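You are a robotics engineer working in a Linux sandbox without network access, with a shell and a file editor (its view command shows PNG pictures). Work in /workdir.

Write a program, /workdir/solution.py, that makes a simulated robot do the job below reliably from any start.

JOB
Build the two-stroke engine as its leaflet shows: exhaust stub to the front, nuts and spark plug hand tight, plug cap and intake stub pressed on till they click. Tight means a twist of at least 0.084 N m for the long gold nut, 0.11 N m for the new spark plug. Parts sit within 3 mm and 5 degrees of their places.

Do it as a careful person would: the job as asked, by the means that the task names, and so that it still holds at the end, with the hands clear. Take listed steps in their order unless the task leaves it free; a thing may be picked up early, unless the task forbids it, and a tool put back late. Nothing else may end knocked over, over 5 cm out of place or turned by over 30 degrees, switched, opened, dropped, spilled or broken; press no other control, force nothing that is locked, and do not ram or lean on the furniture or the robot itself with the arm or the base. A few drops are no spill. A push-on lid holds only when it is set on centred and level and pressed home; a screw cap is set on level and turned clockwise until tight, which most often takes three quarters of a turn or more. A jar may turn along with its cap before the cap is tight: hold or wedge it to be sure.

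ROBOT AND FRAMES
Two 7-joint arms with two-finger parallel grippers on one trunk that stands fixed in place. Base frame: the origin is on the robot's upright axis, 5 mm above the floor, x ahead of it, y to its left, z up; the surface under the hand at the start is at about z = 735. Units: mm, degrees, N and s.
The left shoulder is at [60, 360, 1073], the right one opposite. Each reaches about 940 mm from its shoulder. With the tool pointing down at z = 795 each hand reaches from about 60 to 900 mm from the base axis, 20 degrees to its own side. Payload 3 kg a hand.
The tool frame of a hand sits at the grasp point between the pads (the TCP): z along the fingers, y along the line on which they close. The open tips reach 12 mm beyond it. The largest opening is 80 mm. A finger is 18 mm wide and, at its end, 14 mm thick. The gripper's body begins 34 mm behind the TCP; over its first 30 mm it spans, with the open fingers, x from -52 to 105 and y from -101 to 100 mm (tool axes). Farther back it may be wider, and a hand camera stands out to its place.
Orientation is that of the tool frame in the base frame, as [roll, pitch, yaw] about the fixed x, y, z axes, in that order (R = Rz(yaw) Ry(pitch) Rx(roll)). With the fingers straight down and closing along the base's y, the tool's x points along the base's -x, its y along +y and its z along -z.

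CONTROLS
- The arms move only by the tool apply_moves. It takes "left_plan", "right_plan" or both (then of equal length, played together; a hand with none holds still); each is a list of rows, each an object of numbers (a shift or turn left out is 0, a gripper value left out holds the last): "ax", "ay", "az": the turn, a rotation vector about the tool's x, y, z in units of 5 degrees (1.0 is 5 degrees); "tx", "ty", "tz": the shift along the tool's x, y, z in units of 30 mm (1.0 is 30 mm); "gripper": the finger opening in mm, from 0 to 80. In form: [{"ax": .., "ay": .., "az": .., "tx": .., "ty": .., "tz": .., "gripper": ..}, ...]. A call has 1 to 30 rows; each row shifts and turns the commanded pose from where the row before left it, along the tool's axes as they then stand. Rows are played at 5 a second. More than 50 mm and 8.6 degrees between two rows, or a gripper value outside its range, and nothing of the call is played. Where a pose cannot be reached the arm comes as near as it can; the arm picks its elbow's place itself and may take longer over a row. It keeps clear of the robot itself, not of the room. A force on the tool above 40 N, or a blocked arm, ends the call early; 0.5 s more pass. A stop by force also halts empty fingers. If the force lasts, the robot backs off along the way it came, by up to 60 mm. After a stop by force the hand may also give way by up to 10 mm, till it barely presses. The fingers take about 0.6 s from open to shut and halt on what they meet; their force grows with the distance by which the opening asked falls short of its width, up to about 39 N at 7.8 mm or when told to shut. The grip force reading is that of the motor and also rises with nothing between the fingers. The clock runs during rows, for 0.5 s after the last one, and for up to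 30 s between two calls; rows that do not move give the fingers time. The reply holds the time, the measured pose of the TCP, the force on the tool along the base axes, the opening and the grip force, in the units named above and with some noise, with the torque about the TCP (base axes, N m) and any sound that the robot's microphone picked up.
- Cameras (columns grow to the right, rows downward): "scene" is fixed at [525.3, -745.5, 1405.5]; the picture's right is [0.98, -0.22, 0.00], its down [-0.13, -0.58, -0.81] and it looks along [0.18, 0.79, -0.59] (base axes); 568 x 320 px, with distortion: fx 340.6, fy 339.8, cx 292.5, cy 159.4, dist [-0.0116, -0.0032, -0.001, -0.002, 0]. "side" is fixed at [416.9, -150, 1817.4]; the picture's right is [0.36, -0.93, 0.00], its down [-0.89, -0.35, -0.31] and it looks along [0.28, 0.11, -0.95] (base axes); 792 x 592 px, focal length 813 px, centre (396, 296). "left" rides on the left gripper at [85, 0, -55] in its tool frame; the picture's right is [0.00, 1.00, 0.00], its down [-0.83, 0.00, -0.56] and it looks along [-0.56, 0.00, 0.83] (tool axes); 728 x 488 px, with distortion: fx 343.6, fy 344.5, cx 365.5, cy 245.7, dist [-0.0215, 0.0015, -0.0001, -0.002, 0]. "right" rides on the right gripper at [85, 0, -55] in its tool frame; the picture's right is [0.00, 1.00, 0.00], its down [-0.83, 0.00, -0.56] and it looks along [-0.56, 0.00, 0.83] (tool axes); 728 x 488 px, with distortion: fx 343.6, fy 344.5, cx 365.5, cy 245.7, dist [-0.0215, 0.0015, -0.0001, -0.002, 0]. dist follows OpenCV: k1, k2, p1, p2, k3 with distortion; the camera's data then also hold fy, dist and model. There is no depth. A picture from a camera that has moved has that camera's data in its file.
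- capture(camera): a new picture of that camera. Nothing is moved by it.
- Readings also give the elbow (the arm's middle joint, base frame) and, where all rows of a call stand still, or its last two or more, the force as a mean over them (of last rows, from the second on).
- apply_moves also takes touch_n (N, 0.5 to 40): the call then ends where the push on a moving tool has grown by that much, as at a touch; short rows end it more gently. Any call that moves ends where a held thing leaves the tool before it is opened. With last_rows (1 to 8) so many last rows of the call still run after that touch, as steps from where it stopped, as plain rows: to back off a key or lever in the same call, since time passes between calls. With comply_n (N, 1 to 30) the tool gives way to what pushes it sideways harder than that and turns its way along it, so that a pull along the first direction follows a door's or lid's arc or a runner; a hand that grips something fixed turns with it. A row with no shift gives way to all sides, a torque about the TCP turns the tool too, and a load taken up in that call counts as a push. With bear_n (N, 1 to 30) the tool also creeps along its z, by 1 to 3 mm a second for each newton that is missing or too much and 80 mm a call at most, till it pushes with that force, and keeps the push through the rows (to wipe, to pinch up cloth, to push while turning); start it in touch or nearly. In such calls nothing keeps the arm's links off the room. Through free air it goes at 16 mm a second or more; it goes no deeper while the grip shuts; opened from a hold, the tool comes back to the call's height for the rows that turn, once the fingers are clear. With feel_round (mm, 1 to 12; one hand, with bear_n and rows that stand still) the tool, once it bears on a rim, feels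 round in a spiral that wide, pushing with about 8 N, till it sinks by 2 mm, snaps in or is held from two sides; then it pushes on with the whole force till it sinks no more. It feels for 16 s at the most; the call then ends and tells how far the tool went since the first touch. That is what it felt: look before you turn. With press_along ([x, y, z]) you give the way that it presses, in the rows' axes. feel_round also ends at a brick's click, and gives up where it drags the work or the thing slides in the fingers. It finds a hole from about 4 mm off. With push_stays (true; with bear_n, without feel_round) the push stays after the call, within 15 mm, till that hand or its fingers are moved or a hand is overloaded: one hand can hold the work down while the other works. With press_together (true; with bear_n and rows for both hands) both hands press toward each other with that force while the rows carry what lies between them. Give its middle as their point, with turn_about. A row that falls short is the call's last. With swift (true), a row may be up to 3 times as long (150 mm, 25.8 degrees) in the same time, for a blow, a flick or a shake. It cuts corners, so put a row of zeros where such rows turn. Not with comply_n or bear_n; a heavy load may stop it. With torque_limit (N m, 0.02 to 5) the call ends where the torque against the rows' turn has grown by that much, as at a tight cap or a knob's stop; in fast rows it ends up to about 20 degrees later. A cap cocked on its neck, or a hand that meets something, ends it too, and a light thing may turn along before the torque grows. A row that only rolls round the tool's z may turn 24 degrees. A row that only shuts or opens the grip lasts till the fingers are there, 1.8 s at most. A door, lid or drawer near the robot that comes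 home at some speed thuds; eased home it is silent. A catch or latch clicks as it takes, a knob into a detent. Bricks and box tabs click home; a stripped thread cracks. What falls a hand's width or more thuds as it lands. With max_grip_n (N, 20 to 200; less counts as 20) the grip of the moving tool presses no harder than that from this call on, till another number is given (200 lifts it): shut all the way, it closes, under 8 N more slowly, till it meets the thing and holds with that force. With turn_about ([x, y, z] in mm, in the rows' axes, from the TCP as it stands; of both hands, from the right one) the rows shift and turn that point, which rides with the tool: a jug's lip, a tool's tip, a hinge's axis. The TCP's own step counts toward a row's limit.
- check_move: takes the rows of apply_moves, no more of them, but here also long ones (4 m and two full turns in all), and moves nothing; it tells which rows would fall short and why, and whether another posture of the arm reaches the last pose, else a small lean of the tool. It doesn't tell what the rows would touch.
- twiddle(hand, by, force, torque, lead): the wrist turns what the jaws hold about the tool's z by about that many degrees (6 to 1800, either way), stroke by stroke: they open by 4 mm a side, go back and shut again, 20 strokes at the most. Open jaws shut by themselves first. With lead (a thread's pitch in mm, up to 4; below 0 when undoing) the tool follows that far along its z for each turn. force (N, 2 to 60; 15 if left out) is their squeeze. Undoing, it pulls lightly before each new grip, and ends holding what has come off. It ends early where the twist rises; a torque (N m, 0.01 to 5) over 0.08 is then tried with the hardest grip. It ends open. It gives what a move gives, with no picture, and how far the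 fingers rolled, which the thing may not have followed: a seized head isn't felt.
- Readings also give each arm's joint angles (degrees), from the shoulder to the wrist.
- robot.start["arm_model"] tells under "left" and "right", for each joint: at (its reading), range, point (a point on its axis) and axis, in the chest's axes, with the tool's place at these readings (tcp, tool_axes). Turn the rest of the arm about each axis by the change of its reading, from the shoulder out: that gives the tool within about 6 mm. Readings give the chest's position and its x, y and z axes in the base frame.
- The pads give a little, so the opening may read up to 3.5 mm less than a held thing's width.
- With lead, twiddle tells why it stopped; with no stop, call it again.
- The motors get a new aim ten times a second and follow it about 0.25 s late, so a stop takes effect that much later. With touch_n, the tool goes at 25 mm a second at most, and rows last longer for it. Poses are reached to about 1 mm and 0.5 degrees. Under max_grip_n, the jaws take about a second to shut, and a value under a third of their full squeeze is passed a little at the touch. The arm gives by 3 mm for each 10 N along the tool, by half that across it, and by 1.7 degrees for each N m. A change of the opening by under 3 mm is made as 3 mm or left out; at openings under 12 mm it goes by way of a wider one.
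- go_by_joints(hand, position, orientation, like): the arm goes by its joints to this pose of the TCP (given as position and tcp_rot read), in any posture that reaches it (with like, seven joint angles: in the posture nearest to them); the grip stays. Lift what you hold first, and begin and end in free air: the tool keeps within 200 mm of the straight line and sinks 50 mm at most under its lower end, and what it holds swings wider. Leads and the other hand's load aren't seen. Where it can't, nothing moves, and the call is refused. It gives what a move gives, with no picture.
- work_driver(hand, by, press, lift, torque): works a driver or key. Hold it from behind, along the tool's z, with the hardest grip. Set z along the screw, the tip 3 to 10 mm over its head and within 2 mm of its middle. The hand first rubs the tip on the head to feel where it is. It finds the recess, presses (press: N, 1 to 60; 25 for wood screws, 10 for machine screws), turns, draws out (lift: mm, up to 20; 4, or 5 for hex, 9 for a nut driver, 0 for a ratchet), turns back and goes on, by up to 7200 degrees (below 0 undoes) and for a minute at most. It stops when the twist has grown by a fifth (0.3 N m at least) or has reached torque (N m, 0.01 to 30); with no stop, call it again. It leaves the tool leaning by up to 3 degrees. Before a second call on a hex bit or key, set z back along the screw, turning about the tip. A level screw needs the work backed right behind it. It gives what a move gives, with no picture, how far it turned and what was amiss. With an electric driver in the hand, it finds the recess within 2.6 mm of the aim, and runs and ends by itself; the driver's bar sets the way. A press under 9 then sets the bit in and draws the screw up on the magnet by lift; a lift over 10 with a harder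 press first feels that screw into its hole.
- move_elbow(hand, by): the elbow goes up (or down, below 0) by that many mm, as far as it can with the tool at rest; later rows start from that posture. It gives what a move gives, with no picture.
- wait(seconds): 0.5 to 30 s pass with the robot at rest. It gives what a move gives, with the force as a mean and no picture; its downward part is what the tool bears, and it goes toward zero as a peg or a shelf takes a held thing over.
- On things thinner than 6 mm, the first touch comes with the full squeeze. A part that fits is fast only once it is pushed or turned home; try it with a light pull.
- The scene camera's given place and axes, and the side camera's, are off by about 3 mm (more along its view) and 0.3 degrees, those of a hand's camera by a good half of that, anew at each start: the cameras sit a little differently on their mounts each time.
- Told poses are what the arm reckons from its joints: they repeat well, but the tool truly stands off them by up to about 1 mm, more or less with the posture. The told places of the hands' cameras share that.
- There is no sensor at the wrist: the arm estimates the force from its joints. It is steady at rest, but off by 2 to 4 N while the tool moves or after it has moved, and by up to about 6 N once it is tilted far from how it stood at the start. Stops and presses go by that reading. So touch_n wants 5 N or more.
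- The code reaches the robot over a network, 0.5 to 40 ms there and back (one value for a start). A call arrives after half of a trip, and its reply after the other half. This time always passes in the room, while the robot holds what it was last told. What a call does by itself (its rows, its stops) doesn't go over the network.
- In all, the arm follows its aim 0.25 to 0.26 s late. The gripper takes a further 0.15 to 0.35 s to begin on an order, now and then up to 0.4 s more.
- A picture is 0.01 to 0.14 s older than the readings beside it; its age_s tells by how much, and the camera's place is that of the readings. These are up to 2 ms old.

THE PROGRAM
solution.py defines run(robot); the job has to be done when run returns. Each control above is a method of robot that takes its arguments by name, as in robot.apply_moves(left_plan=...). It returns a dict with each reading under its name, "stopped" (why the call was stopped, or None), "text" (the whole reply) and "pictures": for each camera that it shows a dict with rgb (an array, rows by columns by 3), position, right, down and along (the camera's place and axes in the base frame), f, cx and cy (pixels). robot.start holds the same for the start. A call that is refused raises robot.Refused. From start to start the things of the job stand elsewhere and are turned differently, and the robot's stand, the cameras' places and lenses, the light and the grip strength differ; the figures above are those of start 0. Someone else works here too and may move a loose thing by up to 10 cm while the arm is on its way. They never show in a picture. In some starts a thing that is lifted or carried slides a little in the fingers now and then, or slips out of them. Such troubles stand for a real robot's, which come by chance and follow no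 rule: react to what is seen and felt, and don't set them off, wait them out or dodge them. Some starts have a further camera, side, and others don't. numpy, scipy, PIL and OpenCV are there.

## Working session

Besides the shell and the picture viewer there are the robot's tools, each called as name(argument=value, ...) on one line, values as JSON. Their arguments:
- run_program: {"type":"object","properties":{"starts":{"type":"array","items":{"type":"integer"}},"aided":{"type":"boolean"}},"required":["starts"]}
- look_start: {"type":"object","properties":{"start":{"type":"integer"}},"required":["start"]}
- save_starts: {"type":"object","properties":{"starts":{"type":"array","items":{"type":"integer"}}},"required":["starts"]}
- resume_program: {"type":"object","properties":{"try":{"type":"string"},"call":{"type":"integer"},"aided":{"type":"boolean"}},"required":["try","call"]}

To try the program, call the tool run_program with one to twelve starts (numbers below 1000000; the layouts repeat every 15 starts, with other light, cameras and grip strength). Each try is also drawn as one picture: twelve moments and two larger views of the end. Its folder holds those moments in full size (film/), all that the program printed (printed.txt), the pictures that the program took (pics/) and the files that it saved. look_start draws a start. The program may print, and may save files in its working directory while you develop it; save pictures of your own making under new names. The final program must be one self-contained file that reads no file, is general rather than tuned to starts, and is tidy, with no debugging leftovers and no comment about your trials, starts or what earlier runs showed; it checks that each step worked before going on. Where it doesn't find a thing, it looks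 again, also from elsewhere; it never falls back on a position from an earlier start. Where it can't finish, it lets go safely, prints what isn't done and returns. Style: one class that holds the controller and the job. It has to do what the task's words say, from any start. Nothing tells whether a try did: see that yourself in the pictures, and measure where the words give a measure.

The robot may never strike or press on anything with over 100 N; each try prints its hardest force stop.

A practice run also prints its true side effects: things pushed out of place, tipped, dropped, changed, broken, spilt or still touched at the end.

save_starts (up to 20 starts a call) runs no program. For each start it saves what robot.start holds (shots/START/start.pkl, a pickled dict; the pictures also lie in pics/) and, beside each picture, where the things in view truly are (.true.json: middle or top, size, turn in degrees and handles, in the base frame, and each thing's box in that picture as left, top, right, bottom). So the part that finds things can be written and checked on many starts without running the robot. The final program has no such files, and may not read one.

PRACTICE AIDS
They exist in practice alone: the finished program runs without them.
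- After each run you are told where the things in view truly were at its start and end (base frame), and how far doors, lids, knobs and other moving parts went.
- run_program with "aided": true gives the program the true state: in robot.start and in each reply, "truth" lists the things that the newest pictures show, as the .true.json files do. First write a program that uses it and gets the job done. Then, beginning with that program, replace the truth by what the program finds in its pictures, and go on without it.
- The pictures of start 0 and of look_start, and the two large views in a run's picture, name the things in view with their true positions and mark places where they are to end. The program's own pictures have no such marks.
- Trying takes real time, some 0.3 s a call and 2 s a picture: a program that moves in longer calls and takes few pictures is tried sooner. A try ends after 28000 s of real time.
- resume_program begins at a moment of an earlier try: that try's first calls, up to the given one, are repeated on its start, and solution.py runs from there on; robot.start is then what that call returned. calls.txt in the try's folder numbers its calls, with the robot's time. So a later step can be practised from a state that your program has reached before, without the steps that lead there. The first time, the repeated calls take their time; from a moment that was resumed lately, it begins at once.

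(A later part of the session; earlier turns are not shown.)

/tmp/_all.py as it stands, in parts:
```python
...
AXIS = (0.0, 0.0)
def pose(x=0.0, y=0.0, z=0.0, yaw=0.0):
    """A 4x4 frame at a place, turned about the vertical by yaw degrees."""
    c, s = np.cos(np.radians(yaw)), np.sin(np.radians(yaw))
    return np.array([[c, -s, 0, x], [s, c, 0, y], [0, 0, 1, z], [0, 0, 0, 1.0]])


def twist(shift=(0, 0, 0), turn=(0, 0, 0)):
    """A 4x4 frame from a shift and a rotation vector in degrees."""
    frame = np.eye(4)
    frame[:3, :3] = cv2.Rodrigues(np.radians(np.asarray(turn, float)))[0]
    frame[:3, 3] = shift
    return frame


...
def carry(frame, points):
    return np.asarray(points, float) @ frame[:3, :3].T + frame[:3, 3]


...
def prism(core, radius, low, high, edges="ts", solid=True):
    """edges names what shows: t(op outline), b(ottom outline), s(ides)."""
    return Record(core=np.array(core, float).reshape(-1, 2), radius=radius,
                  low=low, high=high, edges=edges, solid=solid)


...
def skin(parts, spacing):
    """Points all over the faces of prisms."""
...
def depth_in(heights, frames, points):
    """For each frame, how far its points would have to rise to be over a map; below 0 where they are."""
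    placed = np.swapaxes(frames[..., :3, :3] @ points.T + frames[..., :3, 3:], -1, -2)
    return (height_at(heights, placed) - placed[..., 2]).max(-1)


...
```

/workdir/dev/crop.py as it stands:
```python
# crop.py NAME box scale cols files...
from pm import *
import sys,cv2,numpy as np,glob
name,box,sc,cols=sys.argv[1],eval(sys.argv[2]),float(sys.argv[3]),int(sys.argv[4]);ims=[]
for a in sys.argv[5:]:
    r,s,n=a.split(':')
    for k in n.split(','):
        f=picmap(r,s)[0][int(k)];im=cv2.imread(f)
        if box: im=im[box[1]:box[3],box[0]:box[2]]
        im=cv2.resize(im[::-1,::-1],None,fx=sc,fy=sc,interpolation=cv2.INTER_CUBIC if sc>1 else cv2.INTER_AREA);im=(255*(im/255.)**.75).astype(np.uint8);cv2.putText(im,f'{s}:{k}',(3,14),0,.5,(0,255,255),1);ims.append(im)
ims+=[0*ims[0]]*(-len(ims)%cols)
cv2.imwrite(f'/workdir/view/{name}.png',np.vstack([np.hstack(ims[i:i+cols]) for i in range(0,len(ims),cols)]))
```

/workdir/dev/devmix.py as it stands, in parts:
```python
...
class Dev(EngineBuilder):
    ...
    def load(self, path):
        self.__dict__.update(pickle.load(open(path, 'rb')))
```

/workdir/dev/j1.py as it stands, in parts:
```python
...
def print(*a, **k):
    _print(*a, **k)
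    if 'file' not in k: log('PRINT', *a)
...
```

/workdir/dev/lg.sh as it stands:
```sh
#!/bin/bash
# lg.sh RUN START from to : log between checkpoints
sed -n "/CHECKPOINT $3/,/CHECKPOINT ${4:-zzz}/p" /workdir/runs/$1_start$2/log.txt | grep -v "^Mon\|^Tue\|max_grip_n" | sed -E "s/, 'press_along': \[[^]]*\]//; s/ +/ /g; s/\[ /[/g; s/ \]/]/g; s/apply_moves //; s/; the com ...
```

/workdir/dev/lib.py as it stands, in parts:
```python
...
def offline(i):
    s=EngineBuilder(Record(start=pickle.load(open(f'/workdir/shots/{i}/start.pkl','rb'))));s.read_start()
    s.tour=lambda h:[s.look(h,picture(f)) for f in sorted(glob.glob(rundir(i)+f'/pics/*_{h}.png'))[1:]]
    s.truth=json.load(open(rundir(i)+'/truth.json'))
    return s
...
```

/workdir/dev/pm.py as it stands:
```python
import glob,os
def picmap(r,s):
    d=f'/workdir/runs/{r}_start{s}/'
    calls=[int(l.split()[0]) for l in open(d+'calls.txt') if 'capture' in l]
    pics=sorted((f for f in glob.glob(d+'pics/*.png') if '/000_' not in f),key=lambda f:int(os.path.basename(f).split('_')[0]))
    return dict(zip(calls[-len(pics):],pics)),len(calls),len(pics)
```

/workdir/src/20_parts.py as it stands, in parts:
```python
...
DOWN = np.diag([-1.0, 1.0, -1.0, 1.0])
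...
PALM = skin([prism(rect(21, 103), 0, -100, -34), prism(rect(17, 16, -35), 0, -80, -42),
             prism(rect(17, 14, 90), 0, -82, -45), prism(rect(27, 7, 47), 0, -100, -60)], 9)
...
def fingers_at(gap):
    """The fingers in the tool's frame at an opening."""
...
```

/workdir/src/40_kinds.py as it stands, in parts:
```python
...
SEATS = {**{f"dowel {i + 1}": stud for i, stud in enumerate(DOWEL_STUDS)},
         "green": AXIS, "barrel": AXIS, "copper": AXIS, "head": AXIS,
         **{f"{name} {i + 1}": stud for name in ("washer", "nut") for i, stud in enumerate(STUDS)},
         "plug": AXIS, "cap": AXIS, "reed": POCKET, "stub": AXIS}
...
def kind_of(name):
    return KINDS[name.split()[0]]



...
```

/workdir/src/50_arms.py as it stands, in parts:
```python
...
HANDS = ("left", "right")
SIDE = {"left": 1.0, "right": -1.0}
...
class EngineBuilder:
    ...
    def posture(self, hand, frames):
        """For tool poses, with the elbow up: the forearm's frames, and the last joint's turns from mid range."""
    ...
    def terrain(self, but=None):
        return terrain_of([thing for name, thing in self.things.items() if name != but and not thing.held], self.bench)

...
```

```bash
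cd /workdir && grep -oh "heard: .*" runs/016*/log.txt | sort | uniq -c; cat > /tmp/q4.py <<'E'
exec(open('/workdir/dev/lib.py').read())
MARGINS=tuple(range(1,14))
W={h:skin([prism(AXIS, 45, -290, -100), prism([(0,0),(0,-SIDE[h]*75)], 26, -150, -100)], 14) for h in HANDS}
FA = skin([prism([(0, 0), (-330, 0)], 53, -50, 105), prism([(0, 0), (-150, 0)], 42, 105, 130)], 14)
O=[(hd,p,r) for hd in range(0,360,4) for p in range(-72,73,4) for r in range(-36,37,6)]
F0=np.array([pose(yaw=hd)@DOWN@twist(turn=(r,0,0))@twist(turn=(0,p,0)) for hd,p,r in O]);O=np.array(O)
for i,n in eval(sys.argv[1]):
  for bare in (0,1):
    s=offline(i);s.things,s.mounts,s.bench=pickle.load(open(f'/workdir/dev/world{i}.pkl','rb'))
    f=s.things[n].frame
    if bare: s.things={k:v for k,v in s.things.items() if k not in SEATS}
    T=s.terrain(n);K=kind_of(n);print(i,n,'bare'*bare);res=[]
    for off in product((0,5,-5),(0,15,-15,30,-30),(9,)):
      for h in HANDS:
        F=twist(carry(f,(0,0,13)))@F0@twist(-np.array(off));gap=2*abs(off[1])+18
        fa,turn=s.posture(h,F);span=norm(fa[:,:3,3]-s.shoulder[h],axis=1);bend=np.vecdot(F[:,:3,2],fa[:,:3,0])
        k=np.flatnonzero((span<717)&(abs(turn)<160)&(F[:,2,2]<-.3)&(bend<.985))
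        if not len(k): continue
        k=k[depth_in(T[1],F[k],fingers_at(gap).skin)<0]
        for m in (1,2,4,6,9,13):
            for pts,fr in ((PALM,F),(W[h],F),(FA,fa)):
                if len(k): k=k[depth_in(T[m],fr[k],pts)<-m/2]
            if len(k):
                j=k[np.argmin(abs(O[k,2])*3+abs(O[k,1]))];best=(-m,-len(k),f'{h[0]} {off} hd{O[j,0]},p{O[j,1]},r{O[j,2]},t{turn[j]:.0f},s{span[j]:.0f}')
                res=[r for r in res if not r[2].startswith(f'{h[0]} {off}')]+[best]
    for r in sorted(res)[:3]: print('   ',r,flush=True)
E
export OMP_NUM_THREADS=1; python3 /tmp/q4.py "[(1,'dowel 2'),(3,'dowel 1'),(11,'dowel 2')]" > /tmp/a & python3 /tmp/q4.py "[(10,'dowel 2'),(11,'dowel 1')]" >/tmp/b; wait; cat /tmp/a /tmp/b
```

```text
     19 heard: pop
     19 heard: snap
      1 heard: thud
1 dowel 2 
    (-9, -1, 'r (-5, -30, 9) hd184,p40,r0,t143,s717')
    (-6, -1, 'r (0, -30, 9) hd184,p40,r0,t143,s714')
    (-4, -1, 'r (5, -30, 9) hd184,p36,r0,t142,s715')
1 dowel 2 bare
    (-13, -41, 'r (-5, -30, 9) hd148,p36,r0,t75,s716')
    (-13, -31, 'r (0, -30, 9) hd152,p32,r0,t86,s717')
    (-13, -26, 'r (5, -30, 9) hd148,p32,r0,t80,s716')
3 dowel 1 
    (-9, -1, 'r (5, 15, 9) hd152,p-28,r18,t103,s717')
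    (-6, -6, 'r (5, 0, 9) hd168,p-20,r18,t117,s710')
    (-6, -2, 'r (5, 30, 9) hd152,p-24,r18,t102,s715')
3 dowel 1 bare
    (-9, -4, 'r (5, 15, 9) hd144,p-28,r18,t101,s704')
    (-9, -3, 'r (5, 30, 9) hd144,p-28,r18,t98,s714')
    (-9, -1, 'r (-5, 0, 9) hd152,p-24,r12,t99,s717')
11 dowel 2 
    (-6, -6, 'r (-5, 0, 9) hd316,p12,r-6,t-92,s709')
    (-6, -5, 'r (-5, -15, 9) hd320,p12,r-12,t-85,s708')
    (-6, -4, 'r (-5, -30, 9) hd332,p8,r-12,t-77,s714')
11 dowel 2 bare
    (-6, -6, 'r (-5, 0, 9) hd316,p12,r-6,t-92,s709')
    (-6, -5, 'r (-5, -15, 9) hd320,p12,r-12,t-85,s708')
    (-6, -4, 'r (-5, -30, 9) hd332,p8,r-12,t-77,s714')
10 dowel 2 
    (-1, -4, 'l (-5, -30, 9) hd148,p20,r-6,t-150,s714')
    (-1, -4, 'l (0, -30, 9) hd152,p20,r-12,t-150,s712')
    (-1, -2, 'l (5, 0, 9) hd168,p16,r-6,t-127,s716')
10 dowel 2 bare
    (-1, -4, 'l (-5, -30, 9) hd148,p20,r-6,t-150,s714')
    (-1, -4, 'l (0, -30, 9) hd152,p20,r-12,t-150,s712')
    (-1, -2, 'l (5, 0, 9) hd168,p16,r-6,t-127,s716')
11 dowel 1 
    (-9, -1, 'r (5, 30, 9) hd76,p28,r-6,t5,s715')
    (-6, -1, 'l (0, -30, 9) hd84,p56,r-6,t113,s675')
    (-6, -1, 'r (0, -30, 9) hd84,p56,r-6,t2,s713')
11 dowel 1 bare
    (-9, -1, 'r (5, 30, 9) hd76,p28,r-6,t5,s715')
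    (-6, -1, 'l (0, -30, 9) hd84,p56,r-6,t113,s675')
    (-6, -1, 'r (0, -30, 9) hd84,p56,r-6,t2,s713')
```

```bash
cd /workdir && ls runs/016_start8/film; python3 -c "
import cv2,glob
for f in sorted(glob.glob('runs/016_start8/film/*.png'))[-3:]: print(f,cv2.imread(f).shape)
print(cv2.imread('runs/016_start8/film.png').shape)"
```

```text
00_0s.png
01_15s.png
02_27s.png
03_39s.png
04_51s.png
05_71s.png
06_100s.png
07_112s.png
08_127s.png
09_146s.png
10_164s.png
11_184s.png
runs/016_start8/film/09_146s.png (400, 640, 3)
runs/016_start8/film/10_164s.png (400, 640, 3)
runs/016_start8/film/11_184s.png (400, 640, 3)
(1000, 1280, 3)
```

View /workdir/runs/016_start8/film.png

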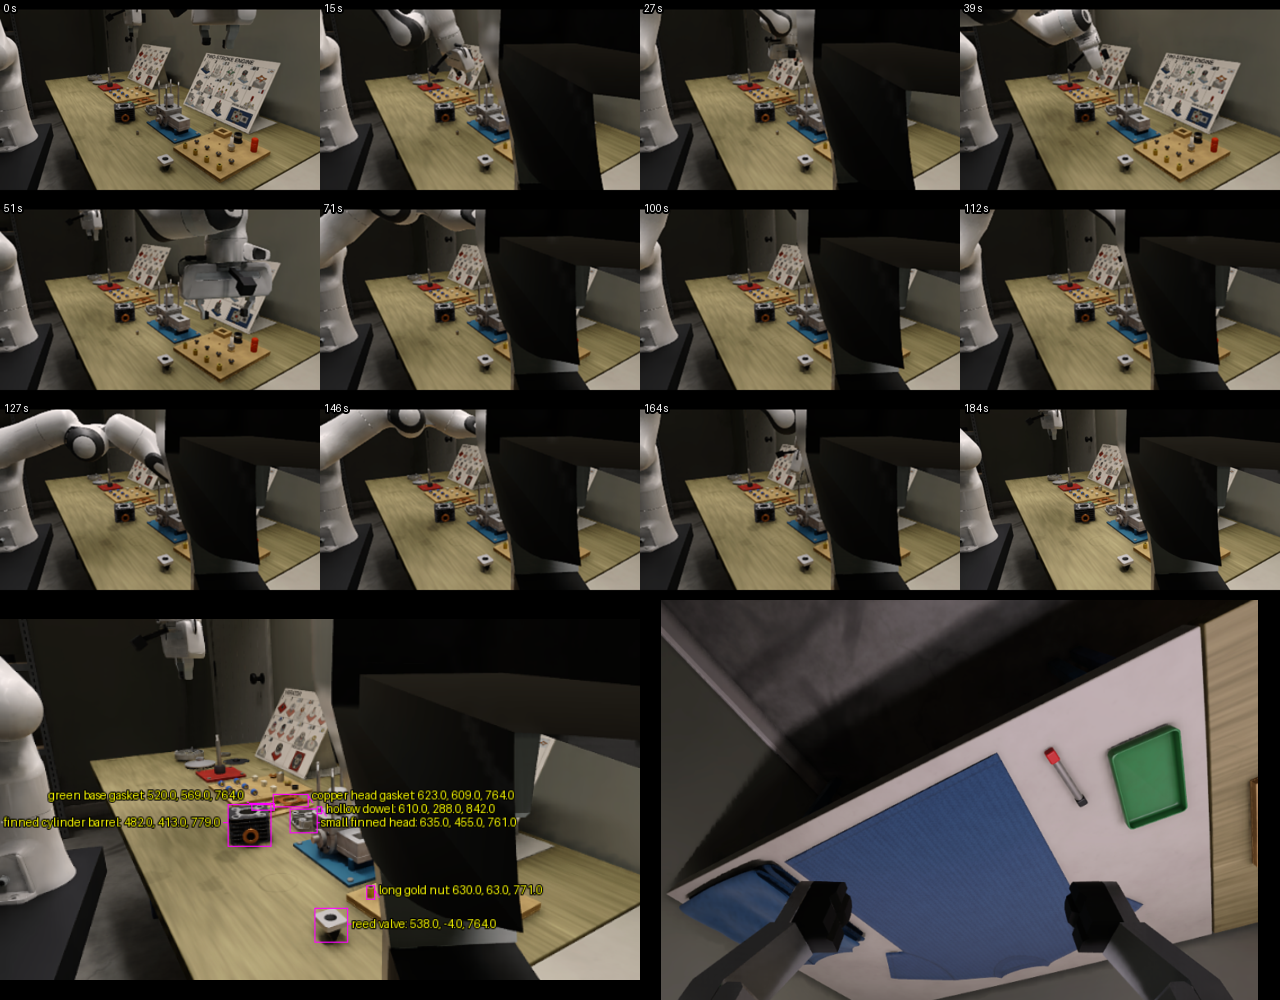

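```bash
cd /workdir && W=150 dev/lg.sh 016 8 "dowel 1" | grep -v centre| head -32; python3 dev/crop.py c "(300,320,440,460)" 2 4 016:8:47,93,97 016:13:47 2>&1 | tail -1; grep -h follow runs/016*/log.txt | awk '{print $(NF-2)}' | sort | head -12 | tr '\n' ' '
```

```text
CHECKPOINT dowel 1 call 35 clock 70.6
PLAN dowel 1 left 3.9 tilt 12 grip 12 yaw 165 0.1s
 follow [505.08 240.53 746.59] yaw -15.00 tilt 0.00 score 0.89 n 107
 follow [505.16 240.44 746.55] yaw -15.00 tilt 0.00 score 0.89 n 214
 follow [504.9 240.58 747.09] yaw -15.00 tilt 0.00 score 0.87 n 321
 hold #46 [1.24 -0.2 -15.29] r[0.13 -12.13 -0.15] 0.86/58 firm 9.8
 hold #50 [1.52 -0.05 -15.19] r[0.35 -14.25 -0.11] 0.93/55 LOOSE 9.6
 hold #60 [1.51 0.04 -15.19] r[0.35 -14.19 -0.11] 0.77/55 firm 9.6
 line_up ([28.2 28.24 87.77] r[-0. 0. 30.14], drop 94.5)
 lower 94.5 [0.41 -0.1 94.48] r[-0.05 -0.19 -0.06]
 guide #66 h 0.8 [27.62 28.95 88.32] r[1.89 0.69 0.] 0.86/69
CHECKPOINT dowel 2 call 66 clock 115.3
PLAN dowel 2 left 10.6 tilt 17 grip 12 yaw -153 0.1s
 follow [829.55 212.09 746.78] yaw 30.00 tilt 0.00 score 0.81 n 108
 follow [829.79 212.25 746.44] yaw 30.00 tilt 0.00 score 0.43 n 216
PRINT The dowel: it was no longer at its place.
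 spot dowel 2 [815.04 304.23 747.56] yaw -0.00 tilt 0.00 score 0.83 n 325
PLAN dowel 2 left 12.5 tilt 17 grip 12 yaw -153 0.1s
 follow [815.37 304.54 746.85] yaw 30.00 tilt 0.00 score 0.98 n 108
 follow [814.99 304.28 747.98] yaw 30.00 tilt 0.00 score 0.94 n 216
 follow [815.05 304.39 747.81] yaw 30.00 tilt 0.01 score 0.86 n 324
 hold #93 [3.69 -0.45 -20.92] r[-0.24 -15.64 -0.08] 0.79/50 LOOSE 9.0
 hold #97 [5.73 -0.29 -23.17] r[-0.18 -13.9 -0.32] 0.83/51 LOOSE 9.0
 hold #101 [5.75 -0.28 -23.17] r[-0.18 -13.92 -0.32] 0.79/51 firm 9.0
 line_up ([-27.78 -27.47 87.71] r[0. 0. 44.97], drop 52.9)
 #103 left {touch_n: 6} p[610.5, 287.6, 946.9] F[0.1, 0.2, -0.5] gap 9.0/38.7 row 6: TOUCH
 #104 left {bear_n: 9, feel_round: 3} p[611.1, 287.5, 909.0] F[-0.9, 0.1, 0.2] gap 9.0/38.7 the left tool went since the first touch: [1.0, -0.2, -0.3
 lower 49.9 [1.71 0.17 49.88] r[0.07 0.08 0.1]
 guide #108 h 3.2 [-27.58 -28.39 90.72] r[-2.29 -1.61 0.] 0.78/76
PRINT The dowel: it does not sit right.
PLAN dowel 2 None 0.1s
PLAN dowel 2 None 0.1s
KeyError: 47
0.41 0.43 0.49 0.59 0.73 0.73 0.74 0.75 0.75 0.75 0.76 0.77 
```

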